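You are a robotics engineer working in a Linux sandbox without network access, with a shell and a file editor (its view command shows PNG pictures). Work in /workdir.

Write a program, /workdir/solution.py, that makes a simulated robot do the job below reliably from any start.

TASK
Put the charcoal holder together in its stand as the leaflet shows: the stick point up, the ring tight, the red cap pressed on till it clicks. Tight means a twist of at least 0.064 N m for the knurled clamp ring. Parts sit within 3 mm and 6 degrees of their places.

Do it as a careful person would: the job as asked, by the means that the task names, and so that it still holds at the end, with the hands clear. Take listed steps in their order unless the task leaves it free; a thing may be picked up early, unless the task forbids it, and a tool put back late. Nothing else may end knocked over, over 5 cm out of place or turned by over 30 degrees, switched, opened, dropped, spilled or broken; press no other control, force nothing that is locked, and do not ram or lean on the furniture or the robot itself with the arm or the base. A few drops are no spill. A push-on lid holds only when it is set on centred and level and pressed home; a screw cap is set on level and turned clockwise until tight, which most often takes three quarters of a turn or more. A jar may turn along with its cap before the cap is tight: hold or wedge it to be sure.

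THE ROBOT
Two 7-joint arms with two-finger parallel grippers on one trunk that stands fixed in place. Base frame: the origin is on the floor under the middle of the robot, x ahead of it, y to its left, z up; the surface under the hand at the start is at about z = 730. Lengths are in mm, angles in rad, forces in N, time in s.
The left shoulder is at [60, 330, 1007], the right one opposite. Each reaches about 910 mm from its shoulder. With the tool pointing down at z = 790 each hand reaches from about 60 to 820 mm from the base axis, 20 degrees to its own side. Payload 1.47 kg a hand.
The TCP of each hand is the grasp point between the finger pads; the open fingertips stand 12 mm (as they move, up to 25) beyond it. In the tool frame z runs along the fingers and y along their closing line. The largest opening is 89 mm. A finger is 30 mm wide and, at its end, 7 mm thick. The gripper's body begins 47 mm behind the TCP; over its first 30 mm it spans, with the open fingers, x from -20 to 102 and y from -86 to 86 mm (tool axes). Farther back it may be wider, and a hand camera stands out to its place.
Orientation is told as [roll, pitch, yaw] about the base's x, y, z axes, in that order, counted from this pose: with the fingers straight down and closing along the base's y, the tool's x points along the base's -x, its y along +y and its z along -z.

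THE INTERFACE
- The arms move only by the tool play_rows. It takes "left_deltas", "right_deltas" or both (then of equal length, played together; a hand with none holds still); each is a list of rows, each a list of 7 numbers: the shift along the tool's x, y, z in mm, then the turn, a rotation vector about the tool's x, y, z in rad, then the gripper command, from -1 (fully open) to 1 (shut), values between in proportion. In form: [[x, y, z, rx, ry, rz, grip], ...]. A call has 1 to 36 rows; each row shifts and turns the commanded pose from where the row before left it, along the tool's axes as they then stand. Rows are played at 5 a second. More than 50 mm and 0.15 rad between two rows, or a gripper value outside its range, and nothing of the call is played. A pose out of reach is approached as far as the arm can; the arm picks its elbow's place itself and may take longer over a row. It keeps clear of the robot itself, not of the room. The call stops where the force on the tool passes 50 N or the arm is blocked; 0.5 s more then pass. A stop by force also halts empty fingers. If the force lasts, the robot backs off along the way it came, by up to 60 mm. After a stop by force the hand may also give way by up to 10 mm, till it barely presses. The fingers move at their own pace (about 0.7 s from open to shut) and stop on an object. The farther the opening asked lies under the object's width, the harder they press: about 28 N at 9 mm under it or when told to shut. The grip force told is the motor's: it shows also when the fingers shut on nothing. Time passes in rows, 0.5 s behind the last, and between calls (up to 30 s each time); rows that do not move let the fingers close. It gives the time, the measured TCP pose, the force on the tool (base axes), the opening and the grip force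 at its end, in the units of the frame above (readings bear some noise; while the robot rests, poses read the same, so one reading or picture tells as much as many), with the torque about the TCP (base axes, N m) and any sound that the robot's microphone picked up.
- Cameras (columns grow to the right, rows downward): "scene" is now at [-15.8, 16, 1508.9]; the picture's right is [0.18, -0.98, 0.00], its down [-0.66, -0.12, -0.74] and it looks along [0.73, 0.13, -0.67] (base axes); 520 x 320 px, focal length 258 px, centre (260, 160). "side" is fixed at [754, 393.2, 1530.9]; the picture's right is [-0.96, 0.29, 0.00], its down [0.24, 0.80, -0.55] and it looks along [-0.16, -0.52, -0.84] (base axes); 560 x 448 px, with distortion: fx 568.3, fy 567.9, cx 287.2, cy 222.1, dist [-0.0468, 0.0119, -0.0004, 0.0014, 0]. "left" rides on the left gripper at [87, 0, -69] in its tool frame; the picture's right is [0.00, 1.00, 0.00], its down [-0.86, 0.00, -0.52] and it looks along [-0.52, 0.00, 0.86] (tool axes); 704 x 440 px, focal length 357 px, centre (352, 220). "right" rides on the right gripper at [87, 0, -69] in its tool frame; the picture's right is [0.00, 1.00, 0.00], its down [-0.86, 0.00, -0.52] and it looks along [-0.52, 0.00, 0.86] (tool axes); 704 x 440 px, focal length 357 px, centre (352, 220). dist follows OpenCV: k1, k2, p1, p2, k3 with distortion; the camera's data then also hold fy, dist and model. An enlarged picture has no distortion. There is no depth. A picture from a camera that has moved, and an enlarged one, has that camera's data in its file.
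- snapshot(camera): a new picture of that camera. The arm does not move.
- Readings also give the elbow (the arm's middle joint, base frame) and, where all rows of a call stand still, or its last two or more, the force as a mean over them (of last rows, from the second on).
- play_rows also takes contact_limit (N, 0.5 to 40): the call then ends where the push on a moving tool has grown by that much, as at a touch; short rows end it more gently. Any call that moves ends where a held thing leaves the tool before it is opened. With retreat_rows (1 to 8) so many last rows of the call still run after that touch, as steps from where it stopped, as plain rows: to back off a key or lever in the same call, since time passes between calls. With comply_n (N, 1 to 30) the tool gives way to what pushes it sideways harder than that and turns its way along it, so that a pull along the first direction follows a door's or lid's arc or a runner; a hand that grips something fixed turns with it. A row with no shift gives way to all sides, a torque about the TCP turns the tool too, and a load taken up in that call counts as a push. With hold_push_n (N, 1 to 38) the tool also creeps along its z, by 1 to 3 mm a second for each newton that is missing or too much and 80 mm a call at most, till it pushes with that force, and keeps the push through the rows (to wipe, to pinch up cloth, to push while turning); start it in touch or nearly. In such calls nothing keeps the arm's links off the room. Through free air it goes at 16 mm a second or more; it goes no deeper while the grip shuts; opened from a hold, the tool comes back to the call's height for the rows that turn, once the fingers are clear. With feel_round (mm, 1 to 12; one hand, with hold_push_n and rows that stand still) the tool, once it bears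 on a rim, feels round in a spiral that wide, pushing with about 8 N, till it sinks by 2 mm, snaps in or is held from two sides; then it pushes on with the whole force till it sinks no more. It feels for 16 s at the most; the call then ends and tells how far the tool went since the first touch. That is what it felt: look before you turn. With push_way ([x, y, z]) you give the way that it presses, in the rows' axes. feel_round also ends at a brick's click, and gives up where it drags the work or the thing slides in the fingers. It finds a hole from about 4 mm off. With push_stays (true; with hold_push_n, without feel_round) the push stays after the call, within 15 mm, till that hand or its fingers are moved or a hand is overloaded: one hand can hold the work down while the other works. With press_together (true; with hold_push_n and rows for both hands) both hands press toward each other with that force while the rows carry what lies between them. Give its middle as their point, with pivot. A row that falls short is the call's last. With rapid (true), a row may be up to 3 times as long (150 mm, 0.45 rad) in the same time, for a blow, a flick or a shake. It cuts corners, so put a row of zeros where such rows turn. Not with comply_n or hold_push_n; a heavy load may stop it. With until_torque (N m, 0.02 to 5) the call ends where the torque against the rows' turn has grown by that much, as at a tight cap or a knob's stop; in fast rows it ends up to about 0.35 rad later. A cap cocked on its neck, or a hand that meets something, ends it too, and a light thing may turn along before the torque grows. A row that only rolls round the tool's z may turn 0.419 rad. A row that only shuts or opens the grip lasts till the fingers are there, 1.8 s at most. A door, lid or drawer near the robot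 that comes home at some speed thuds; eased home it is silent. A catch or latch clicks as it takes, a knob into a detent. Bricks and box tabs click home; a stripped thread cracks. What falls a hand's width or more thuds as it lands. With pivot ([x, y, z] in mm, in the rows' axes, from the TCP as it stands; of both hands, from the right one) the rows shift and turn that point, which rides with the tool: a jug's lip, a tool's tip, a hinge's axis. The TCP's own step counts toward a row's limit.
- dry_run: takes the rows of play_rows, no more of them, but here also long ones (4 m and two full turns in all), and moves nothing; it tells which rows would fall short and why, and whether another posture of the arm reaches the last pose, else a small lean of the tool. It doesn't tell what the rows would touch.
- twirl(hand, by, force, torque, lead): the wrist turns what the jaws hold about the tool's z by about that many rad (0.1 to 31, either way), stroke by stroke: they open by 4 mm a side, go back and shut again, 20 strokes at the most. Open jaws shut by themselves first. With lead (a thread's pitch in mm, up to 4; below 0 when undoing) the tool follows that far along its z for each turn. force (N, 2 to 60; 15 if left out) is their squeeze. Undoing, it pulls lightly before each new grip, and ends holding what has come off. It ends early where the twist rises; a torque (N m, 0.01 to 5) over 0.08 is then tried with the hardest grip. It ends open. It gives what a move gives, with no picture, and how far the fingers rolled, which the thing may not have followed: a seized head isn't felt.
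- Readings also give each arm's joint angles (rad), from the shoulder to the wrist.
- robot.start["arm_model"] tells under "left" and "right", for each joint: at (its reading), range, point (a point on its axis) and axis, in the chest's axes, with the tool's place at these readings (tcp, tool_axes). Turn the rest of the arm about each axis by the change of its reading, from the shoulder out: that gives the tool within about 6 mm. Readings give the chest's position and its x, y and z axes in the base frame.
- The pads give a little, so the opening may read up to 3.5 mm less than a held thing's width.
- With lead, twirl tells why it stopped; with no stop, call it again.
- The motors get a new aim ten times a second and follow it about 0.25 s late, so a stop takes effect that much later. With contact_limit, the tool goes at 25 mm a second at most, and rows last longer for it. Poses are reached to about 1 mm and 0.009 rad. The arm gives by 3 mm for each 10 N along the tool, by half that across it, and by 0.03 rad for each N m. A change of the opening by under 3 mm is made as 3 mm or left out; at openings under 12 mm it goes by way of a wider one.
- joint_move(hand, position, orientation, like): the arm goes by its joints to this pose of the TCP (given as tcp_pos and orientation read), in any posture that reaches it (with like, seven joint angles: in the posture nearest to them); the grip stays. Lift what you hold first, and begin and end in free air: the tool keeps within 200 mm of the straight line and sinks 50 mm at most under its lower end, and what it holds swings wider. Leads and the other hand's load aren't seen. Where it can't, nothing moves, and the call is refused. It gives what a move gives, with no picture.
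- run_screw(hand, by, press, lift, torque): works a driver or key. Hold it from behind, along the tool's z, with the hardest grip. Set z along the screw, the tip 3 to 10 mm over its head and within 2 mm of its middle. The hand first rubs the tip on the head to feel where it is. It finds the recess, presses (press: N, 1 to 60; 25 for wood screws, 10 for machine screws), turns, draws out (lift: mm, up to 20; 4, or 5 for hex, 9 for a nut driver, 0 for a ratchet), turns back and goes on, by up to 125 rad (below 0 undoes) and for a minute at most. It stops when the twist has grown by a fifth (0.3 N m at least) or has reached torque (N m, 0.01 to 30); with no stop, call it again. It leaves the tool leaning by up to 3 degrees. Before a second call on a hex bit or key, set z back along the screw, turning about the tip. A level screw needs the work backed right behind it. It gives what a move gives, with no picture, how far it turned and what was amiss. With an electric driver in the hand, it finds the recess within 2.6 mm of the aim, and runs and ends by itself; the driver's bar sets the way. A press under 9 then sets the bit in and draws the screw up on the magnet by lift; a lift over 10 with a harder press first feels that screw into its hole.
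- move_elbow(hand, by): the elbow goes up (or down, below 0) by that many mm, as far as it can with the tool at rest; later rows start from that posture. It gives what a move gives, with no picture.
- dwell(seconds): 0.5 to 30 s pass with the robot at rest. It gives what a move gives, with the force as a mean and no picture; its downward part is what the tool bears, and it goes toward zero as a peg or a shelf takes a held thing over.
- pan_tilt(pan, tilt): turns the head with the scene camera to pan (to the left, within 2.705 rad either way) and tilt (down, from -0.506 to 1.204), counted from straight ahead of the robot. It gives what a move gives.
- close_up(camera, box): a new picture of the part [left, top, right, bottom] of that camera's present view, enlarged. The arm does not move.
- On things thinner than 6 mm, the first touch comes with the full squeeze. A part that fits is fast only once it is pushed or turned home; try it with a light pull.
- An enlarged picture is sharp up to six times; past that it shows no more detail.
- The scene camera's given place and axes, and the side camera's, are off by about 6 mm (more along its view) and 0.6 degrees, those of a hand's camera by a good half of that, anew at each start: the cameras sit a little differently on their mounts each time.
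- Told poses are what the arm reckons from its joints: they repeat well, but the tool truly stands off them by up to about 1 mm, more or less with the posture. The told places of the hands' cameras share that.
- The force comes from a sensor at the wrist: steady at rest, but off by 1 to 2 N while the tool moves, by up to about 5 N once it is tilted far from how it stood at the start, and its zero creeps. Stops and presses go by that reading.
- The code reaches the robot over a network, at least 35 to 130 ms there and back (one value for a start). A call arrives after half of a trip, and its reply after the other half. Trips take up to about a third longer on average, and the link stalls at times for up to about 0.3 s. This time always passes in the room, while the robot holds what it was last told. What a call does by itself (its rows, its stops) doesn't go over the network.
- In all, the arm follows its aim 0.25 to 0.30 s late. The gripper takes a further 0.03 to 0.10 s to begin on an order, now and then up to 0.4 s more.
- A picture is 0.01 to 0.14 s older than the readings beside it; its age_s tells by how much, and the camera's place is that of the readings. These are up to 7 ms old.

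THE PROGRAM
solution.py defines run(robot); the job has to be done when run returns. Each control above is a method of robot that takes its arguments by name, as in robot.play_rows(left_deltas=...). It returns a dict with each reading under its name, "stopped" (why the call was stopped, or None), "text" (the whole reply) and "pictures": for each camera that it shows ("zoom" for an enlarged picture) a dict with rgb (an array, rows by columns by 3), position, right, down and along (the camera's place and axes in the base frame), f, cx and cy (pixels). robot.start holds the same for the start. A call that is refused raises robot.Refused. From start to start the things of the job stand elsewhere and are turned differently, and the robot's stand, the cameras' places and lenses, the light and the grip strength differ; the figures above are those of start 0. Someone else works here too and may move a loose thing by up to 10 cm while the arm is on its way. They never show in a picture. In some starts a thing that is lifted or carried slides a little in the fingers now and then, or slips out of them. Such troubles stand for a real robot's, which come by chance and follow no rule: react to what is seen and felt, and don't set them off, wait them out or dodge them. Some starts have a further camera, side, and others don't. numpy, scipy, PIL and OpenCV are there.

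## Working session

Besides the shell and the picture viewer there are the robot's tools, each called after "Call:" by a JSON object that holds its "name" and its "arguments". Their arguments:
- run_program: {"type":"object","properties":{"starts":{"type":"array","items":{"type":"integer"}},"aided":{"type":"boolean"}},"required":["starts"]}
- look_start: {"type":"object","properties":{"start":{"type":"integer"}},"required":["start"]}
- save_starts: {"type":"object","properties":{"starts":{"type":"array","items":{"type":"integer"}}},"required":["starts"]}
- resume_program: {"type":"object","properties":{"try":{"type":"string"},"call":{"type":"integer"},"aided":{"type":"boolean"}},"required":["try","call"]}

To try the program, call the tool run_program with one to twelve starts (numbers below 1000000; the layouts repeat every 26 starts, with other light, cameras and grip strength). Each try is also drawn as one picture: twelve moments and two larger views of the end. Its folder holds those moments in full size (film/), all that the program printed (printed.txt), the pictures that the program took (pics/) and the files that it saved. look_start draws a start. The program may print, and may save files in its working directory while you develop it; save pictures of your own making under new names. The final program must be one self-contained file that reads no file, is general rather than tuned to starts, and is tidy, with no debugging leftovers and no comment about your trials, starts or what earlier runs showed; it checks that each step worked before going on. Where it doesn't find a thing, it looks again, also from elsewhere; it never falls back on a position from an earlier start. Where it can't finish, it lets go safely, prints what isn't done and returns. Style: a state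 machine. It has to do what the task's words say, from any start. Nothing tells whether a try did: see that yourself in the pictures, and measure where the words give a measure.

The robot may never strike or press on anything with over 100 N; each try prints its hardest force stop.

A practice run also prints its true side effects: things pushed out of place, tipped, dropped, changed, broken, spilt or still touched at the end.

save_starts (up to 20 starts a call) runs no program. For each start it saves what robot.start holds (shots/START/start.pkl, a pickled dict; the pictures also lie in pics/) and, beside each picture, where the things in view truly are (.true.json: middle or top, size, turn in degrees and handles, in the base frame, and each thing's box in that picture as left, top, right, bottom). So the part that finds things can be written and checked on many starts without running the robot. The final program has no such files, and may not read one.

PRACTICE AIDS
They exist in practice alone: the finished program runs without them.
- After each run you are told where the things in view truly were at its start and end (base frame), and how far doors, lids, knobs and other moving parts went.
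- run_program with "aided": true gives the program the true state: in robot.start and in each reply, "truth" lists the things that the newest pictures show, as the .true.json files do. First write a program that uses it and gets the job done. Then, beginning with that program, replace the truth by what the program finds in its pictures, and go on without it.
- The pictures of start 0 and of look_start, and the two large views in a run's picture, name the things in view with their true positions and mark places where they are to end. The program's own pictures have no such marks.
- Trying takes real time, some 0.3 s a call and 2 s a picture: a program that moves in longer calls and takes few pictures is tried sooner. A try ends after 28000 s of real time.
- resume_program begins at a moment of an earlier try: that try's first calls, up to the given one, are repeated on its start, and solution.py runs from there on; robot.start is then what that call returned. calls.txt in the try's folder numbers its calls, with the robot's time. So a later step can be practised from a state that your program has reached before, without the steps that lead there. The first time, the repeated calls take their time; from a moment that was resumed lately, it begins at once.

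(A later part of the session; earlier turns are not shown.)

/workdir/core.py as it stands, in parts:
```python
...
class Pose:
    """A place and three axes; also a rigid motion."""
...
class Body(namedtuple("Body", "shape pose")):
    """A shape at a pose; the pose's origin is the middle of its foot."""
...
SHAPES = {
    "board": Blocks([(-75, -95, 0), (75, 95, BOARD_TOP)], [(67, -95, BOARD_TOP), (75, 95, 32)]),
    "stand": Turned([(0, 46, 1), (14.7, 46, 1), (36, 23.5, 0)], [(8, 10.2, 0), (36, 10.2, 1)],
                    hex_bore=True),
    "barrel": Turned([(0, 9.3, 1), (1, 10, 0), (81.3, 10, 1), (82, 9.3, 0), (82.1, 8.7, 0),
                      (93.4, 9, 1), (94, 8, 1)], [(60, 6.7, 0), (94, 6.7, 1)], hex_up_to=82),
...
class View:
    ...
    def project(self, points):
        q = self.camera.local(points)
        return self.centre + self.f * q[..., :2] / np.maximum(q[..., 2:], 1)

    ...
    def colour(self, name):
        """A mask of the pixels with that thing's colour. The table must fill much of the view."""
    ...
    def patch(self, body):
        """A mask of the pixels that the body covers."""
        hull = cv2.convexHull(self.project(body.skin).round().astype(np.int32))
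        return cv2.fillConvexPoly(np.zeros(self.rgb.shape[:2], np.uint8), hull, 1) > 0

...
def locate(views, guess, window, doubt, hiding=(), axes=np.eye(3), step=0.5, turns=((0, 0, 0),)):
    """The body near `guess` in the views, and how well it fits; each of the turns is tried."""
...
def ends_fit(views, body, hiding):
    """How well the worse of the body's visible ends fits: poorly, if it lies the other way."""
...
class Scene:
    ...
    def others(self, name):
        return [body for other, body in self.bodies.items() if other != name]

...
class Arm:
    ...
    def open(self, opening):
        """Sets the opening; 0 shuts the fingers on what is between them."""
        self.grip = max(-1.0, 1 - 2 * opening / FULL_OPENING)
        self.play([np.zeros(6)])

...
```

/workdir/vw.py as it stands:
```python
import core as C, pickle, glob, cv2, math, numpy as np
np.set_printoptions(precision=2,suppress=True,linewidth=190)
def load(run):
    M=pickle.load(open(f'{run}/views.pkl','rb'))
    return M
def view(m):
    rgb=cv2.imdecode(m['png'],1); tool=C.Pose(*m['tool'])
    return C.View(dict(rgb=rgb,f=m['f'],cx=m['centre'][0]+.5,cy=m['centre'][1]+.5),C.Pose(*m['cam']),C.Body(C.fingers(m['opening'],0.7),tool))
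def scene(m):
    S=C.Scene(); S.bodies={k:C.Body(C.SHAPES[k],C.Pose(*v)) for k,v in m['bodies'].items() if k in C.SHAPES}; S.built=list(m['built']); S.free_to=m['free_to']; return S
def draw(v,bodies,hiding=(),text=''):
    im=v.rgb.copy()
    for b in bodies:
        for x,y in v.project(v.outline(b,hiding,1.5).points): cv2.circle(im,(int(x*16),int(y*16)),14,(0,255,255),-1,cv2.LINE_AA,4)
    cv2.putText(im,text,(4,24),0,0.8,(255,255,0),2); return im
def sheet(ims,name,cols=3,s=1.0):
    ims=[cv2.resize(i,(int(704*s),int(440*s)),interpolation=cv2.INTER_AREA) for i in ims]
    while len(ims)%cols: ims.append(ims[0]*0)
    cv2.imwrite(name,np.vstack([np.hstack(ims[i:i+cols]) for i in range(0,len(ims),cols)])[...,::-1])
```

```bash
cd /workdir && cat > t36.py <<'E'
from vw import *
R=pickle.load(open('tmp/sightings.pkl','rb'))
import itertools
for name in C.PARTS:
    print('=====',name)
    rows=[r for r in R if r['name']==name]
    for key,G in itertools.groupby(rows,key=lambda r:(r['run'],r['k'])):
        G=list(G); Q=lambda r:min(r['q'],r['ends']+.3)-0.08*(r['rest']=='LEANING')
        T=[r for r in G if r['err']<5]; F=[r for r in G if r['err']>30 and Q(r)>0.3]
        s=f"{key[0][5:8]}_{key[0][-2:]} {key[1]:3} tilt{G[0]['tilt']:3} "
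        if T: r=max(T,key=Q); s+=f"T {r['rest'][0]} q{r['q']:.2f} e{r['ends']:.2f} sh{r['share']:.2f} | "
        else: s+=' '*25+'| '
        for r in sorted(F,key=lambda r:-Q(r)*min(1,r['share']/.5))[:3]: s+=f"F {r['rest'][0]} q{r['q']:.2f} e{r['ends']:.2f} sh{r['share']:.2f}; "
        if T or F: print(s)
E
python t36.py
```

```text
===== barrel
025_27   4 tilt 90 T F q0.85 e0.49 sh0.97 | F L q0.49 e0.38 sh0.90; F L q0.48 e0.39 sh0.91; F L q0.47 e0.39 sh0.79; 
025_30   4 tilt 90 T L q0.75 e0.52 sh0.97 | 
025_30  24 tilt 90 T F q0.78 e0.43 sh0.69 | F L q0.43 e0.28 sh0.70; 
028_27   4 tilt 90 T F q0.90 e0.67 sh0.97 | F L q0.50 e0.39 sh0.95; F L q0.49 e0.42 sh0.93; F L q0.42 e0.30 sh0.93; 
028_27  10 tilt 90 T F q0.77 e0.57 sh0.91 | F L q0.46 e0.32 sh0.87; F L q0.45 e0.30 sh0.85; F L q0.41 e0.28 sh0.84; 
028_28   4 tilt 73 T L q0.61 e0.39 sh0.96 | 
028_28  12 tilt 73 T L q0.78 e0.55 sh0.99 | 
028_28  22 tilt 90 T L q0.84 e0.60 sh0.54 | F L q0.42 e0.31 sh0.55; 
028_29   4 tilt  0 T F q0.78 e1.00 sh0.89 | 
028_29   9 tilt  0 T F q0.79 e1.00 sh0.68 | 
028_31   4 tilt  0 T F q0.77 e1.00 sh0.87 | 
030_27   4 tilt 90 T F q0.89 e0.72 sh0.98 | F L q0.48 e0.39 sh0.95; F L q0.47 e0.42 sh0.91; F L q0.45 e0.40 sh0.94; 
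030_28   4 tilt  0 T F q0.84 e1.00 sh0.83 | 
030_29   4 tilt 90 T F q0.82 e0.46 sh0.96 | 
030_31   4 tilt  0 T F q0.77 e1.00 sh0.85 | 
030_32   4 tilt  0 T F q0.78 e1.00 sh0.88 | 
030_33   4 tilt  0 T F q0.80 e1.00 sh0.90 | F F q0.46 e0.29 sh0.81; F F q0.45 e0.11 sh0.53; F F q0.41 e0.11 sh0.84; 
===== collet
025_30  42 tilt 85 T F q0.62 e0.59 sh0.78 | 
028_28  35 tilt 85 T F q0.69 e0.64 sh0.82 | 
028_28  40 tilt 85 T F q0.70 e0.67 sh0.80 | 
028_29  22 tilt 85 T F q0.65 e0.63 sh0.75 | 
028_29  28 tilt 85 T F q0.66 e0.62 sh0.78 | 
028_29  33 tilt 85 T F q0.66 e0.67 sh0.74 | 
028_29  38 tilt 85 T F q0.68 e0.64 sh0.75 | 
028_29  43 tilt 85 T F q0.65 e0.63 sh0.74 | 
028_29  49 tilt 85 T F q0.65 e0.65 sh0.75 | 
028_29  55 tilt 85 T F q0.66 e0.65 sh0.75 | 
028_29  60 tilt 85 T L q0.65 e0.64 sh0.74 | 
028_29  66 tilt 85 T F q0.66 e0.63 sh0.74 | 
028_29  71 tilt 85 T F q0.66 e0.65 sh0.76 | 
028_29  76 tilt 85 T F q0.66 e0.65 sh0.74 | 
028_29  81 tilt 85 T F q0.64 e0.63 sh0.76 | 
028_29  87 tilt 85 T F q0.65 e0.61 sh0.75 | 
028_29  92 tilt 85 T F q0.66 e0.65 sh0.78 | 
028_29  97 tilt 85 T F q0.65 e0.64 sh0.79 | 
028_31  16 tilt 85 T F q0.67 e0.66 sh0.72 | 
030_27  16 tilt 85 T F q0.63 e0.61 sh0.74 | 
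030_28  15 tilt 85 T F q0.67 e0.67 sh0.81 | 
030_29  17 tilt 85 T F q0.60 e0.49 sh0.76 | 
030_31  16 tilt 85 T F q0.72 e0.62 sh0.84 | 
030_31  19 tilt 85 T F q0.58 e0.54 sh0.69 | 
030_31  23 tilt 85 T F q0.67 e0.65 sh0.63 | 
030_31  28 tilt 85 T F q0.60 e0.49 sh0.65 | 
030_32  16 tilt 85 T F q0.70 e0.67 sh0.66 | 
030_33  19 tilt 85 T F q0.64 e0.62 sh0.81 | 
030_33  23 tilt 85 T F q0.68 e0.64 sh0.78 | 
030_33  26 tilt 85 T F q0.75 e0.72 sh0.84 | 
030_33  30 tilt 85 T F q0.68 e0.64 sh0.82 | 
030_33  33 tilt 85 T L q0.76 e0.69 sh0.78 | 
===== stick
025_30  52 tilt  6 T L q0.85 e1.00 sh0.89 | 
025_30  61 tilt 90 T F q0.86 e0.76 sh0.78 | F L q0.61 e1.00 sh0.83; F L q0.57 e0.29 sh0.80; F L q0.52 e1.00 sh0.80; 
025_30  70 tilt 90 T F q0.70 e0.65 sh0.81 | F L q0.57 e0.27 sh0.82; F L q0.55 e0.26 sh0.82; F L q0.55 e1.00 sh0.83; 
025_30  77 tilt 90                          | F L q0.41 e1.00 sh0.70; 
025_30  84 tilt 90 T F q0.61 e0.63 sh0.85 | F F q0.37 e0.04 sh0.51; F F q0.37 e0.02 sh0.49; F L q0.38 e0.08 sh0.48; 
028_27  33 tilt  0 T F q0.79 e1.00 sh0.95 | 
028_28  51 tilt 90 T F q0.85 e0.68 sh0.85 | F L q0.54 e0.28 sh0.87; F L q0.53 e1.00 sh0.89; F L q0.46 e0.32 sh0.88; 
028_28  57 tilt 90 T F q0.80 e0.76 sh0.68 | F L q0.54 e0.28 sh0.68; F L q0.53 e0.25 sh0.68; F L q0.51 e1.00 sh0.66; 
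028_28  63 tilt 90 T F q0.76 e0.65 sh0.66 | F L q0.53 e0.43 sh0.64; F L q0.53 e1.00 sh0.62; F L q0.53 e0.22 sh0.65; 
028_28  69 tilt 90 T F q0.75 e0.71 sh0.72 | F L q0.59 e0.40 sh0.71; F L q0.56 e0.28 sh0.73; F L q0.55 e0.32 sh0.73; 
028_28  75 tilt 90 T F q0.81 e0.74 sh0.73 | F L q0.54 e0.34 sh0.63; F L q0.51 e1.00 sh0.59; F L q0.51 e0.26 sh0.68; 
028_28  81 tilt 90 T F q0.77 e0.74 sh0.70 | F L q0.53 e0.31 sh0.69; F L q0.50 e1.00 sh0.66; F L q0.49 e0.38 sh0.65; 
028_28  86 tilt 90 T F q0.75 e0.68 sh0.75 | F L q0.59 e0.32 sh0.70; F L q0.60 e0.29 sh0.67; F L q0.57 e1.00 sh0.63; 
028_28  92 tilt 90 T F q0.82 e0.74 sh0.71 | F L q0.52 e0.32 sh0.66; F L q0.52 e1.00 sh0.60; F L q0.51 e1.00 sh0.65; 
028_28  97 tilt 90 T F q0.81 e0.70 sh0.74 | F L q0.54 e1.00 sh0.65; F L q0.52 e1.00 sh0.61; F L q0.52 e0.26 sh0.69; 
028_28 102 tilt 90 T F q0.72 e0.69 sh0.69 | F L q0.53 e0.29 sh0.72; F L q0.50 e0.38 sh0.68; F L q0.49 e1.00 sh0.69; 
028_28 108 tilt 90 T F q0.65 e0.65 sh0.73 | F L q0.56 e0.29 sh0.69; F L q0.54 e1.00 sh0.66; F L q0.54 e0.29 sh0.68; 
028_28 116 tilt 90 T F q0.71 e0.74 sh0.71 | F L q0.58 e0.27 sh0.71; F L q0.57 e0.29 sh0.71; F L q0.56 e1.00 sh0.70; 
028_28 121 tilt 90 T F q0.74 e0.67 sh0.74 | F L q0.57 e0.34 sh0.68; F L q0.56 e1.00 sh0.69; F L q0.56 e0.28 sh0.68; 
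028_28 126 tilt 90 T F q0.67 e0.69 sh0.71 | F L q0.61 e0.32 sh0.73; F L q0.60 e0.32 sh0.68; F L q0.61 e0.27 sh0.69; 
028_28 132 tilt 90 T F q0.79 e0.69 sh0.70 | F L q0.55 e1.00 sh0.66; F L q0.54 e0.26 sh0.70; F L q0.53 e1.00 sh0.79; 
028_31  27 tilt 90 T F q0.86 e0.64 sh0.86 | F L q0.42 e1.00 sh0.84; F L q0.40 e1.00 sh0.94; F I q0.32 e1.00 sh0.50; 
028_31  33 tilt 90 T F q0.74 e0.61 sh0.76 | F L q0.59 e0.43 sh0.72; F L q0.57 e0.31 sh0.78; F L q0.55 e0.30 sh0.77; 
028_31  38 tilt 90 T F q0.81 e0.68 sh0.69 | F L q0.55 e0.35 sh0.70; F L q0.54 e1.00 sh0.71; F L q0.53 e1.00 sh0.68; 
028_31  44 tilt 90 T F q0.64 e0.62 sh0.68 | F L q0.62 e0.42 sh0.71; F L q0.60 e0.32 sh0.68; F L q0.58 e0.35 sh0.67; 
028_31  52 tilt 90 T F q0.69 e0.64 sh0.73 | F L q0.60 e0.38 sh0.72; F L q0.60 e0.42 sh0.72; F L q0.59 e1.00 sh0.75; 
028_31  58 tilt 90 T F q0.71 e0.73 sh0.76 | F L q0.60 e0.35 sh0.81; F L q0.60 e1.00 sh0.80; F L q0.59 e0.33 sh0.78; 
028_31  64 tilt 90 T F q0.69 e0.64 sh0.75 | F L q0.60 e0.42 sh0.72; F L q0.60 e0.36 sh0.78; F L q0.58 e0.32 sh0.71; 
028_31  70 tilt 90 T F q0.72 e0.60 sh0.73 | F L q0.59 e0.34 sh0.72; F L q0.59 e0.30 sh0.73; F L q0.57 e1.00 sh0.72; 
028_31  75 tilt 90 T F q0.66 e0.62 sh0.75 | F L q0.59 e0.34 sh0.76; F L q0.57 e1.00 sh0.81; F L q0.56 e0.28 sh0.76; 
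028_31  80 tilt 90 T F q0.76 e0.63 sh0.75 | F L q0.58 e0.33 sh0.69; F L q0.57 e1.00 sh0.71; F L q0.56 e0.28 sh0.70; 
028_31  85 tilt 90 T F q0.80 e0.69 sh0.75 | F L q0.57 e1.00 sh0.73; F L q0.57 e1.00 sh0.71; F L q0.56 e1.00 sh0.78; 
028_31  91 tilt 90 T F q0.79 e0.64 sh0.68 | F L q0.57 e1.00 sh0.67; F L q0.56 e0.29 sh0.67; F L q0.56 e1.00 sh0.67; 
028_31  96 tilt 90 T F q0.77 e0.65 sh0.75 | F L q0.61 e0.35 sh0.75; F L q0.60 e0.32 sh0.76; F L q0.59 e0.34 sh0.76; 
028_31 101 tilt 90 T F q0.80 e0.71 sh0.75 | F L q0.54 e1.00 sh0.75; F L q0.54 e0.31 sh0.76; F L q0.53 e0.36 sh0.76; 
028_31 106 tilt 90 T F q0.78 e0.69 sh0.74 | F L q0.55 e1.00 sh0.74; F L q0.54 e0.35 sh0.76; F L q0.54 e0.35 sh0.75; 
030_27  28 tilt  0 T F q0.77 e1.00 sh0.95 | 
030_28  26 tilt 90 T F q0.86 e0.75 sh0.84 | F L q0.54 e0.32 sh0.85; F L q0.44 e1.00 sh0.83; 
030_29  29 tilt  1 T F q0.82 e1.00 sh0.69 | F L q0.42 e0.16 sh0.76; 
030_31  40 tilt 90 T F q0.75 e0.71 sh0.82 | F L q0.57 e1.00 sh0.76; F F q0.44 e1.00 sh0.65; F L q0.52 e1.00 sh0.71; 
030_31  49 tilt 90 T F q0.65 e0.69 sh0.75 | F L q0.54 e0.25 sh0.80; F L q0.53 e0.26 sh0.80; F L q0.55 e0.23 sh0.80; 
030_32  27 tilt 90 T F q0.75 e0.71 sh0.81 | F F q0.63 e0.26 sh0.29; F F q0.45 e0.21 sh0.36; F F q0.60 e0.25 sh0.29; 
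030_32  35 tilt 90 T F q0.51 e0.43 sh0.71 | F F q0.52 e0.22 sh0.38; F L q0.47 e0.24 sh0.68; F F q0.48 e0.23 sh0.36; 
030_32  40 tilt 90                          | F L q0.65 e1.00 sh0.06; F F q0.68 e1.00 sh0.05; F F q0.67 e1.00 sh0.05; 
030_32  48 tilt 90                          | F L q0.58 e0.21 sh0.57; F L q0.57 e0.18 sh0.58; F L q0.62 e0.17 sh0.58; 
030_32  57 tilt 90 T F q0.46 e0.12 sh0.91 | F L q0.61 e0.28 sh0.88; F L q0.68 e0.28 sh0.89; F L q0.69 e0.28 sh0.89; 
030_32  67 tilt 90                          | F L q0.62 e0.30 sh0.86; F L q0.66 e0.30 sh0.89; F L q0.61 e0.29 sh0.91; 
030_32  76 tilt 90                          | F L q0.40 e0.31 sh0.46; F L q0.41 e1.00 sh0.41; F L q0.38 e1.00 sh0.42; 
030_32  82 tilt 90 T F q0.34 e0.42 sh0.28 | F L q0.54 e0.31 sh0.61; F F q0.42 e0.25 sh0.50; F L q0.49 e0.25 sh0.54; 
030_32  90 tilt 90 T F q0.79 e1.00 sh0.87 | F L q0.43 e1.00 sh0.70; 
030_32  93 tilt 90                          | F L q0.53 e1.00 sh0.84; F L q0.46 e1.00 sh0.93; F L q0.46 e1.00 sh0.90; 
===== ring
028_27  45 tilt 90 T F q0.61 e0.57 sh0.92 | 
028_27  52 tilt 90 T F q0.66 e0.61 sh0.96 | 
028_27  61 tilt 90 T F q0.67 e0.62 sh0.98 | 
028_27  66 tilt 90 T F q0.67 e0.63 sh0.88 | 
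028_27  74 tilt 90 T F q0.62 e0.52 sh0.93 | 
028_27  81 tilt 90 T F q0.61 e0.62 sh0.98 | 
028_27  88 tilt 90 T F q0.65 e0.55 sh0.95 | 
028_27  99 tilt 90 T F q0.58 e0.40 sh0.88 | 
028_27 106 tilt 90 T F q0.59 e0.59 sh0.93 | 
028_27 113 tilt 90 T F q0.57 e0.60 sh0.95 | 
030_28  38 tilt  0 T F q0.51 e1.00 sh0.66 | 
030_29  41 tilt 90 T F q0.60 e0.41 sh0.89 | 
===== cap
025_30 116 tilt 90 T F q0.81 e0.63 sh0.90 | 
029_78  31 tilt 90 T F q0.79 e0.67 sh0.93 | 
030_27  52 tilt 90 T F q0.78 e0.59 sh0.92 | 
030_29  56 tilt 90 T F q0.79 e0.63 sh0.89 | 
030_31  76 tilt 90 T F q0.82 e0.65 sh0.94 | 
```

```bash
cd /workdir && cat > t37.py <<'E'
from vw import *
import itertools
R=pickle.load(open('tmp/sightings.pkl','rb'))
rows=[r for r in R if r['name']=='stick']
for key,G in itertools.groupby(rows,key=lambda r:(r['run'],r['k'])):
    G=list(G); M=load(key[0]); m=M[key[1]]; v=view(m); t=m['truth']['stick']; v.colour('stick'); T=v.maps['tints']; S=scene(m)
    def line(r):
        b=C.Body(C.SHAPES['stick'],C.Pose(*r['pose'])); vc=view(M[r['j']]); e=C.ends_fit([vc],b,S.others('stick'))
        p=cv2.erode(v.patch(b).astype(np.uint8),np.ones((3,3)))>0
        return f"{r['rest'][0]} q{r['q']:.2f} e{e:.2f} sh{r['share']:.2f} r{np.median(T.red[p]):.2f} b{np.median(T.blue[p]):.2f} l{np.median(T.light[p]):.2f}"
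    off=lambda r:np.linalg.norm(v.project(C.Body(C.SHAPES['stick'],C.Pose(*r['pose'])).middle)-v.project(np.array(t['centre'])))
    Tr=[r for r in G if r['err']<5]; F=[r for r in G if off(r)>45 and r['q']>0.38]
    print(f"{key[0][5:8]}_{key[0][-2:]} {key[1]:3}",'T',line(max(Tr,key=lambda r:r['q'])) if Tr else ' '*42,'|','; '.join(line(r) for r in sorted(F,key=lambda r:-r['q']*r['share'])[:3]))
E
python t37.py
```

```text
025_30  52 T L q0.85 e0.84 sh0.89 r0.19 b0.13 l-1.04 | 
025_30  61 T F q0.86 e0.76 sh0.78 r0.20 b0.13 l-0.93 | 
025_30  70 T L q0.71 e0.67 sh0.81 r0.17 b0.10 l-0.78 | 
025_30  77 T                                            | L q0.41 e0.40 sh0.70 r0.17 b0.16 l-1.47
025_30  84 T L q0.61 e0.66 sh0.83 r0.17 b0.10 l-0.82 | L q0.39 e0.07 sh0.52 r0.05 b-0.04 l-0.89; L q0.40 e0.08 sh0.50 r0.05 b-0.04 l-0.93; L q0.40 e0.08 sh0.50 r0.05 b-0.04 l-0.93
028_27  33 T F q0.79 e0.62 sh0.95 r0.12 b0.07 l-1.44 | 
028_28  51 T L q0.86 e0.76 sh0.84 r0.18 b0.12 l-0.82 | 
028_28  57 T L q0.80 e0.66 sh0.68 r0.16 b0.11 l-0.67 | 
028_28  63 T L q0.77 e0.73 sh0.66 r0.16 b0.10 l-0.67 | 
028_28  69 T F q0.75 e0.71 sh0.72 r0.16 b0.11 l-0.69 | 
028_28  75 T L q0.82 e0.72 sh0.73 r0.17 b0.10 l-0.69 | 
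028_28  81 T L q0.78 e0.78 sh0.70 r0.16 b0.10 l-0.66 | 
028_28  86 T L q0.75 e0.68 sh0.75 r0.17 b0.10 l-0.72 | 
028_28  92 T L q0.83 e0.69 sh0.71 r0.16 b0.10 l-0.70 | 
028_28  97 T F q0.81 e0.70 sh0.74 r0.16 b0.10 l-0.71 | 
028_28 102 T L q0.73 e0.72 sh0.69 r0.16 b0.10 l-0.68 | 
028_28 108 T F q0.65 e0.65 sh0.73 r0.17 b0.10 l-0.70 | 
028_28 116 T F q0.71 e0.74 sh0.71 r0.17 b0.11 l-0.68 | 
028_28 121 T L q0.74 e0.64 sh0.73 r0.16 b0.10 l-0.71 | 
028_28 126 T L q0.67 e0.71 sh0.70 r0.16 b0.11 l-0.69 | 
028_28 132 T L q0.79 e0.71 sh0.70 r0.16 b0.10 l-0.66 | 
028_31  27 T L q0.87 e0.75 sh0.84 r0.18 b0.12 l-0.98 | 
028_31  33 T F q0.74 e0.61 sh0.76 r0.18 b0.10 l-0.73 | 
028_31  38 T F q0.81 e0.68 sh0.69 r0.18 b0.10 l-0.68 | 
028_31  44 T F q0.64 e0.62 sh0.68 r0.18 b0.09 l-0.68 | 
028_31  52 T L q0.69 e0.64 sh0.73 r0.18 b0.10 l-0.70 | 
028_31  58 T F q0.71 e0.73 sh0.76 r0.19 b0.10 l-0.73 | 
028_31  64 T L q0.69 e0.66 sh0.75 r0.18 b0.09 l-0.73 | 
028_31  70 T L q0.73 e0.61 sh0.73 r0.18 b0.10 l-0.74 | 
028_31  75 T L q0.68 e0.65 sh0.75 r0.18 b0.10 l-0.74 | 
028_31  80 T F q0.76 e0.63 sh0.75 r0.19 b0.10 l-0.71 | 
028_31  85 T L q0.81 e0.71 sh0.75 r0.18 b0.10 l-0.72 | 
028_31  91 T L q0.80 e0.73 sh0.68 r0.18 b0.09 l-0.69 | 
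028_31  96 T L q0.78 e0.70 sh0.75 r0.18 b0.10 l-0.74 | 
028_31 101 T F q0.80 e0.71 sh0.75 r0.18 b0.10 l-0.75 | 
028_31 106 T L q0.79 e0.69 sh0.74 r0.18 b0.10 l-0.72 | 
030_27  28 T F q0.77 e0.58 sh0.95 r0.13 b0.09 l-1.44 | 
030_28  26 T L q0.89 e0.79 sh0.81 r0.19 b0.13 l-0.80 | 
030_29  29 T F q0.82 e0.58 sh0.69 r0.18 b0.11 l-0.90 | 
030_31  40 T L q0.76 e0.70 sh0.82 r0.20 b0.13 l-0.89 | I q0.40 e1.00 sh0.00 r0.17 b0.13 l-0.02
030_31  49 T L q0.66 e0.71 sh0.75 r0.15 b0.10 l-0.82 | 
030_32  27 T F q0.75 e0.71 sh0.81 r0.19 b0.14 l-0.80 | F q0.64 e0.25 sh0.28 r0.07 b-0.04 l-0.89; L q0.63 e0.27 sh0.28 r0.07 b-0.04 l-0.89; F q0.63 e0.26 sh0.29 r0.07 b-0.04 l-0.89
030_32  35 T L q0.54 e0.49 sh0.71 r0.16 b0.10 l-0.77 | F q0.52 e0.21 sh0.38 r0.07 b-0.02 l-0.84; F q0.48 e0.20 sh0.36 r0.07 b-0.02 l-0.85; L q0.61 e0.25 sh0.28 r0.07 b-0.03 l-0.89
030_32  40 T                                            | L q0.65 e0.24 sh0.06 r0.36 b-0.19 l0.42; L q0.61 e0.15 sh0.05 r0.36 b-0.19 l0.41; F q0.68 e1.00 sh0.05 r0.36 b-0.20 l0.42
030_32  48 T                                            | L q0.62 e0.17 sh0.58 r0.05 b-0.01 l-0.70; L q0.60 e0.15 sh0.58 r0.05 b-0.01 l-0.70; L q0.58 e0.16 sh0.58 r0.05 b-0.01 l-0.70
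030_32  57 T F q0.46 e0.11 sh0.91 r0.11 b0.08 l-0.81 | L q0.69 e0.28 sh0.89 r0.13 b0.09 l-0.86; L q0.68 e0.16 sh0.90 r0.13 b0.09 l-0.86; L q0.66 e0.27 sh0.91 r0.13 b0.09 l-0.86
030_32  67 T                                            | L q0.69 e0.21 sh0.92 r0.12 b0.08 l-0.84; L q0.69 e0.17 sh0.89 r0.15 b0.08 l-0.86; L q0.69 e0.24 sh0.89 r0.15 b0.08 l-0.86
030_32  76 T                                            | L q0.40 e0.31 sh0.46 r0.08 b-0.01 l-0.85; L q0.41 e0.39 sh0.41 r0.09 b-0.01 l-0.81; L q0.38 e0.31 sh0.42 r0.07 b-0.01 l-0.81
030_32  82 T F q0.34 e0.15 sh0.28 r0.34 b-0.13 l-0.33 | L q0.49 e0.25 sh0.54 r0.03 b-0.02 l-1.30; L q0.46 e0.27 sh0.57 r0.03 b-0.02 l-1.30; F q0.42 e0.25 sh0.50 r0.03 b-0.02 l-1.10
030_32  90 T F q0.79 e1.00 sh0.87 r0.14 b0.07 l-0.73 | 
030_32  93 T                                            | 
```

```bash
cd /workdir && cat > t38.py <<'E'
# stick tints in place, over all recorded first wide views; ends fit of true upright sightings
from vw import *
for r in sorted(glob.glob('runs/02[13459]*')):
    try: M=load(r)
    except Exception: continue
    m=next((m for m in M if m['f']<400 and m['state'] in('wide','survey')),None)
    if not m or 'stick' not in m['truth']: continue
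    v=view(m); v.colour('stick'); T=v.maps['tints']; c=np.array(m['truth']['stick']['centre'])
    b=C.Body(C.SHAPES['stick'],C.Pose(c-43*C.UP)); b,q=C.locate([v],b,(3,3,0),(2,2,0,0,0,0)); p=v.patch(b)
    new=(T.light<-0.55)&(abs(T.red-0.17)<0.1)&(T.blue>0.02)
    print(r[5:],f"old {v.colour('stick')[p].mean():.2f} new {new[p].mean():.2f} total old {v.colour('stick').sum():.0f} new {new.sum()} r{np.median(T.red[p]):.2f} b{np.median(T.blue[p]):.2f}")
R=pickle.load(open('tmp/sightings.pkl','rb')); seen=set()
for r in sorted(R,key=lambda r:-r['q']):
    if r['tilt']<20 and r['err']<3 and (r['run'],r['k']) not in seen:
        seen.add((r['run'],r['k'])); M=load(r['run']); b=C.Body(C.SHAPES[r['name']],C.Pose(*r['pose']))
        print(r['name'],r['rest'],round(r['q'],2),round(C.ends_fit([view(M[r['j']])],b,scene(M[r['j']]).others(r['name'])),2))
E
python t38.py
```

```text
021_start10 old 0.72 new 0.72 total old 28434 new 21034 r0.18 b0.14
021_start11 old 0.64 new 0.64 total old 25763 new 21091 r0.17 b0.15
021_start4 old 0.90 new 0.90 total old 33908 new 28505 r0.17 b0.14
021_start5 old 0.86 new 0.86 total old 33147 new 26891 r0.17 b0.13
021_start6 old 0.60 new 0.60 total old 36181 new 28433 r0.17 b0.15
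021_start7 old 0.71 new 0.71 total old 33448 new 26976 r0.17 b0.13
021_start8 old 0.70 new 0.70 total old 33721 new 26822 r0.18 b0.15
021_start9 old 0.72 new 0.72 total old 29925 new 26068 r0.17 b0.13
023_start26 old 0.66 new 0.66 total old 24181 new 20270 r0.18 b0.14
023_start27 old 0.83 new 0.83 total old 33782 new 23241 r0.17 b0.14
023_start28 old 0.78 new 0.78 total old 31639 new 24110 r0.17 b0.13
023_start29 old 0.69 new 0.69 total old 26532 new 24059 r0.18 b0.14
023_start30 old 0.87 new 0.87 total old 31701 new 28164 r0.19 b0.13
023_start31 old 0.83 new 0.83 total old 35046 new 30599 r0.16 b0.14
023_start32 old 0.69 new 0.69 total old 31952 new 24899 r0.18 b0.15
023_start33 old 0.65 new 0.65 total old 33865 new 29319 r0.18 b0.15
023_start34 old 0.64 new 0.64 total old 27686 new 24291 r0.17 b0.14
023_start35 old 0.63 new 0.63 total old 30764 new 26250 r0.17 b0.14
024_start36 old 0.64 new 0.64 total old 28401 new 21553 r0.16 b0.14
024_start37 old 0.68 new 0.68 total old 25498 new 18734 r0.18 b0.14
024_start38 old 0.66 new 0.66 total old 29172 new 20688 r0.16 b0.14
024_start52 old 0.71 new 0.71 total old 24843 new 23290 r0.19 b0.15
024_start53 old 0.83 new 0.83 total old 32568 new 22499 r0.17 b0.15
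024_start54 old 0.79 new 0.79 total old 33076 new 25602 r0.17 b0.14
024_start55 old 0.67 new 0.67 total old 28623 new 21790 r0.18 b0.14
024_start56 old 0.88 new 0.88 total old 32711 new 25125 r0.18 b0.12
024_start57 old 0.83 new 0.83 total old 29337 new 26768 r0.17 b0.14
024_start58 old 0.61 new 0.61 total old 29147 new 25645 r0.17 b0.14
025_start27 old 0.84 new 0.84 total old 33889 new 25728 r0.17 b0.14
025_start30 old 0.91 new 0.91 total old 31571 new 28273 r0.19 b0.13
029_start11 old 0.62 new 0.62 total old 25675 new 21037 r0.17 b0.15
029_start5 old 0.89 new 0.89 total old 33277 new 27081 r0.17 b0.13
029_start6 old 0.63 new 0.63 total old 36091 new 28325 r0.17 b0.15
029_start78 old 0.65 new 0.65 total old 28118 new 22709 r0.18 b0.15
029_start79 old 0.76 new 0.76 total old 34714 new 27732 r0.17 b0.14
029_start80 old 0.80 new 0.80 total old 33790 new 24431 r0.18 b0.14
029_start81 old 0.71 new 0.71 total old 28060 new 23745 r0.17 b0.14
029_start82 old 0.83 new 0.83 total old 30251 new 24423 r0.18 b0.14
029_start85 old 0.71 new 0.71 total old 32247 new 23250 r0.18 b0.15
029_start86 old 0.65 new 0.65 total old 26578 new 20862 r0.18 b0.15
029_start87 old 0.74 new 0.74 total old 31735 new 23713 r0.19 b0.13
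029_start88 old 0.67 new 0.67 total old 30162 new 22588 r0.16 b0.14
stick LEANING 0.85 0.84
barrel FALLEN 0.84 0.79
stick FALLEN 0.82 0.58
barrel FALLEN 0.8 0.66
stick FALLEN 0.79 0.62
barrel FALLEN 0.79 0.69
barrel FALLEN 0.78 0.7
barrel FALLEN 0.78 0.69
barrel FALLEN 0.77 0.72
barrel FALLEN 0.77 0.72
stick FALLEN 0.77 0.58
ring FALLEN 0.51 0.51
```

```bash
cd /workdir && cat runs/030_start33/printed.txt; cat > t33.py <<'E'
from vw import *
M=load('runs/030_start33')
ims=[]
for k in (19,20,23,26,30,33):
    m=M[k]; ims.append(draw(view(m),[],text=str(m['n'])))
sheet(ims,'o.jpg',3,0.8)
print(M[20]['truth'],M[20]['free_to'])
E
python t33.py; cat t20.py t31.py
```

```text
barrel: it has left the fingers
collet: it has left the fingers
collet: no hand can get at it as it seems to lie
collet: no hand can get at it as it seems to lie
collet: no hand can get at it as it seems to lie
collet: not in sight
collet: no hand can get at it as it seems to lie
collet: no hand can get at it as it seems to lie
Not done: collet into the barrel; stick into the collet; ring on and tight; cap on and clicked (the collet, the stand or the board is nowhere to be seen).
real 223 calls 148 sim 212.5
{'stand': {'name': 'iron holder stand', 'centre': [678.0, 48.0, 748.0], 'size': [92.0, 92.0, 36.0], 'yaw': -90.0, 'tilt': 0, 'foot_top_z': [730.0, 766.0]}, 'barrel': {'name': 'walnut holder barrel', 'centre': [678.0, 48.0, 785.0], 'size': [20.0, 23.0, 94.0], 'yaw': -30.0, 'tilt': 0, 'foot_top_z': [738.0, 832.0]}, 'collet': {'name': 'brass collet', 'centre': [754.0, -9.0, 738.0], 'size': [16.0, 16.0, 31.0], 'yaw': 116.0, 'tilt': 85, 'foot_top_z': [726.0, 750.0]}, 'stick': {'name': 'thick charcoal stick', 'centre': [730.0, -125.0, 777.0], 'size': [8.0, 8.0, 86.0], 'yaw': -90.0, 'tilt': 0, 'foot_top_z':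 [734.0, 820.0]}, 'ring': {'name': 'knurled clamp ring', 'centre': [665.0, -165.0, 764.0], 'size': [26.0, 26.0, 33.0], 'yaw': -90.0, 'tilt': 0, 'foot_top_z': [748.0, 781.0]}, 'cap': {'name': 'red point cap', 'centre': [730.0, -65.0, 767.0], 'size': [22.0, 22.0, 38.0], 'yaw': -90.0, 'tilt': 0, 'foot_top_z': [748.0, 786.0]}, 'board': {'name': 'holder parts board', 'centre': [705.0, -130.0, 746.0], 'size': [190.0, 150.0, 32.0], 'yaw': -90.0, 'tilt': 0, 'foot_top_z': [730.0, 762.0]}, 'leaflet': {'name': 'leaflet', 'centre': [931.0, 29.0, 863.0], 'size': [420.0, 193.0, 265.0], 'yaw': -95.0, 'tilt': 0, 'foot_top_z': [730.0, 995.0]}} 822.0
from vw import *
import sys,time,t11
from multiprocessing import Pool
def state(i,name):
    S,arms=t11.setup(i)
    for n in C.PARTS:
        S.note_peg(n)
        if n==name: break
        S.bodies[n]=S.seated(n); S.built.append(n)
    return S,arms
def hit(S,name,b,P,tree):
    z=b.bottom; sk=b.skin
    return tree.query(sk,distance_upper_bound=1.6)[0].min()<1.6 or any(o.solid(sk).any() for o in S.others(name)) or b.solid(P).any()
def sample(seed,name):
    from scipy.spatial import cKDTree
    rnd=np.random.default_rng(seed); i=seed%13; S,arms=state(i,name); sh=C.SHAPES[name]; home=S.bodies[name].middle; B=S.bodies['board']
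    while True:
        if rnd.random()<0.5: p=home+rnd.normal(0,35,3)
        else: p=B.pose.world(np.array([rnd.normal(-10,60),rnd.normal(140,35),0]))
        fl=S.floor(p); ax=C.turn(rnd.uniform(0,7)*C.UP)@C.turn(sh.lying_tilt*C.Y)
        b=C.Body(sh,C.Pose(p-ax@sh.middle,ax)); b=b.shifted((fl+0.05-b.bottom)*C.UP)
        P=S.obstacles(name); P=P[P[:,2]>fl+2]; tree=cKDTree(P)
        if hit(S,name,b,P,tree): continue
        d=C.unit(np.cross(ax[:,2],C.UP))*rnd.choice((-1,1))
        for k in range(int(rnd.uniform(0,60))):
            c=b.shifted(d)
            if hit(S,name,c,P,tree) or S.floor(c.middle)!=fl: break
            b=c
        S.bodies[name]=b; return S,arms
def one(a):
    seed,name=a; S,arms=sample(seed,name); t=time.time(); g=C.plan_grasp(S,name,arms,[]); b=S.bodies[name]
    loc=S.bodies['board'].pose.local(b.middle).round(0); hd=round(math.degrees(C.heading(b.pose.axis)))
    if g is None: r='NONE'
    else:
        tool=b.pose@g.on_part; hold=C.pinched(tool,b); c,pl=C.best_placing(S,name,g.arm,hold)
        r=('direct' if c<6 else 'relay')+f" {g.arm.side[0]} play{g.opening-2*b.shape.radius:.0f} along{g.on_part.world(22*C.UP)[2]:.0f} lean{math.asin(g.on_part.axis[2]):.1f} toolz{tool.axis[2]:.2f} c{c:.1f}"
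    return name,seed,loc,hd,r,round(time.time()-t)
if __name__=='__main__':
    from collections import Counter
    A=[(s,n) for n in sys.argv[3:] for s in range(int(sys.argv[1]),int(sys.argv[2]))]; cnt=Counter()
    with Pool(2) as p:
        for r in p.imap(one,A):
            cnt[r[0],r[4].split()[0]]+=1
            if len(A)<=30 or r[4]=='NONE': print(*r,flush=True)
    print(sorted(cnt.items()))
from t20 import *
from scipy.spatial import cKDTree
import itertools
UP=C.UP
def end_grips(S,name,arms):
    b=S.bodies[name]; w=b.shape.height
    if w>70: return None
    P=S.obstacles(name); fl=max(b.bottom,S.floor(b.middle)); beside=P[:,2]>fl+2
    for lean,way,aside in itertools.product((0,-.2,.2,-.4,.4),(1,-1),(0,-8,8)):
        ax=C.attitude(C.heading(b.pose.axis)+way*math.pi/2,lean); t=C.Pose(b.middle-C.fingertip(w)*ax[:,2]+aside*ax[:,0],ax)
        t=t.shifted((fl+1-C.lowest_finger(t,w))*UP)
        if C.gap_cost(t,w+6,P,beside)<math.inf and any(C.reach_cost(a,t)<math.inf for a in arms): return (lean,way,aside)
def push(S,name,arms):
    b=S.bodies[name]; P=S.obstacles(name); fl=max(b.bottom,S.floor(b.middle)); beside=P[:,2]>fl+2; tree=cKDTree(P[beside]); any_=None
    for dist,way in itertools.product((30,60,90),(1,-1)):
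        d=C.unit(b.pose.axis*(1,1,0))*way
        if min(tree.query(b.skin+d*s)[0].min() for s in range(5,dist+1,5))<1: continue
        ok=None
        for yaw,lean in itertools.product((0,1,2,3),(0,.3,-.3,.6)):
            ax=C.attitude(C.heading(d)+yaw*math.pi/2,lean); half=15 if yaw%2==0 else 7
            t=C.Pose(b.middle-d*(b.shape.height/2+half+3)-C.fingertip(0)*ax[:,2],ax); t=t.shifted((fl+1.5-C.lowest_finger(t,0))*UP)
            if all(C.gap_cost(t.shifted(d*s),0,P,beside)<math.inf for s in range(0,dist+4,10)) and any(C.reach_cost(a,t)<math.inf for a in arms): ok=(dist,way,yaw,lean); break
        if not ok: continue
        any_=ok; S.bodies[name]=b.shifted(d*dist); g=C.plan_grasp(S,name,arms,[]); S.bodies[name]=b
        if g: return ok
    return ('stuck',any_) if any_ else None
def one2(a):
    seed,name=a; S,arms=sample(seed,name)
    if C.plan_grasp(S,name,arms,[]): return name,seed,'ok now'
    return name,seed,'ends',end_grips(S,name,arms),'push',push(S,name,arms)
if __name__=='__main__':
    A=[(9,'barrel')]+[(s,'collet') for s in (4,6,9,15,17,19,23,25,27,28,31,38)]+[(s,'stick') for s in (11,19,21,24,31,36,38)]+[(s,'ring') for s in (2,31,38,39)]+[(s,'cap') for s in (11,16,20,28,31,38,39)]
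    with Pool(2) as p:
        for r in p.imap(one2,A): print(*r,flush=True)
```

View /workdir/o.jpg

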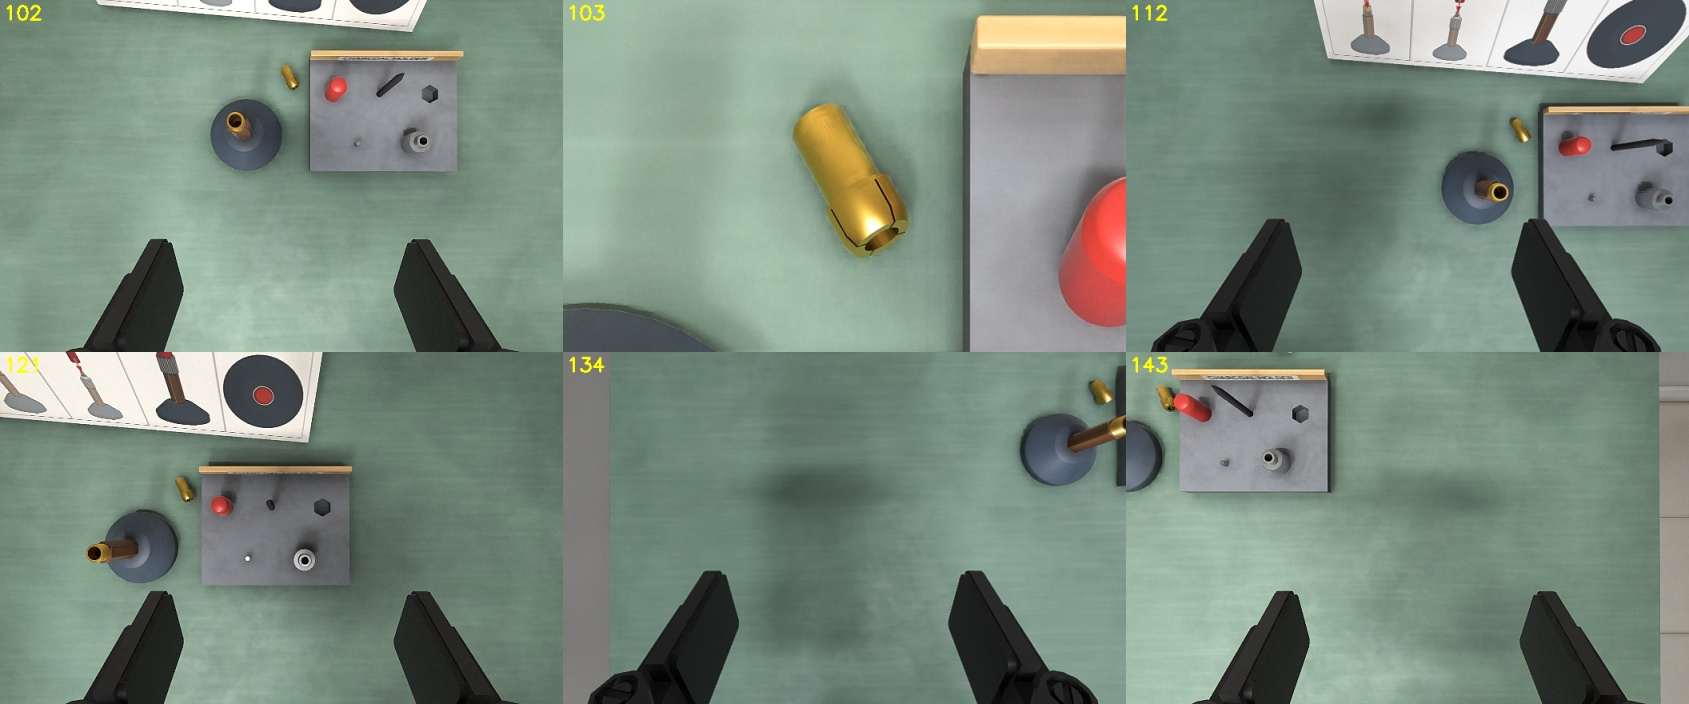

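```bash
cd /workdir && for d in runs/*; do if [ -f $d/printed.txt ] && ! grep -qs INJECTED $d/log.txt; then n=$(grep -c -i -E "left the|lost|slip" $d/printed.txt); echo -n "$(basename $d):$n "; fi; done; echo; grep -l "held thing left" runs/*/log.txt runs/*/calls.txt 2>/dev/null | head -40
```

```text
002_start0:0 003_start0:0 004_start0:0 005_start0:0 006_start0:0 007_start0:0 008_start0:0 009_start0:0 010_start0:0 011_start0:0 012_start0:0 013_start0:0 014_start1:0 014_start2:0 014_start3:0 014_start4:0 014_start5:3 014_start6:0 015_start0:0 016_start10:1 016_start11:0 016_start12:1 016_start26:0 016_start5:0 016_start7:0 016_start8:0 016_start9:1 017_start10:0 017_start11:0 017_start12:0 017_start7:1 017_start8:0 017_start9:0 019_start0:0 019_start1:0 020_start2:0 020_start3:0 021_start10:0 021_start11:0 021_start4:0 021_start5:0 021_start6:0 021_start7:0 021_start8:0 021_start9:0 022_start10:0 022_start11:1 022_start4:0 022_start5:1 022_start6:1 022_start7:0 022_start8:0 022_start9:0 023_start26:0 023_start27:0 023_start28:0 023_start29:0 023_start30:0 023_start31:0 023_start32:0 023_start33:0 023_start34:0 023_start35:0 024_start36:0 024_start37:0 024_start38:0 024_start52:0 024_start53:0 024_start54:0 024_start55:0 024_start56:0 024_start57:0 024_start58:0 026_start27:0 026_start30:0 027_start27:0 029_start11:0 029_start5:0 029_start6:0 029_start78:1 029_start79:0 029_start80:0 029_start81:0 029_start82:0 029_start85:0 029_start86:0 029_start87:0 029_start88:0 
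runs/017_start7/log.txt
runs/022_start11/log.txt
runs/022_start5/log.txt
runs/022_start6/log.txt
runs/025_start30/log.txt
runs/028_start28/log.txt
runs/029_start78/log.txt
runs/030_start32/log.txt
```

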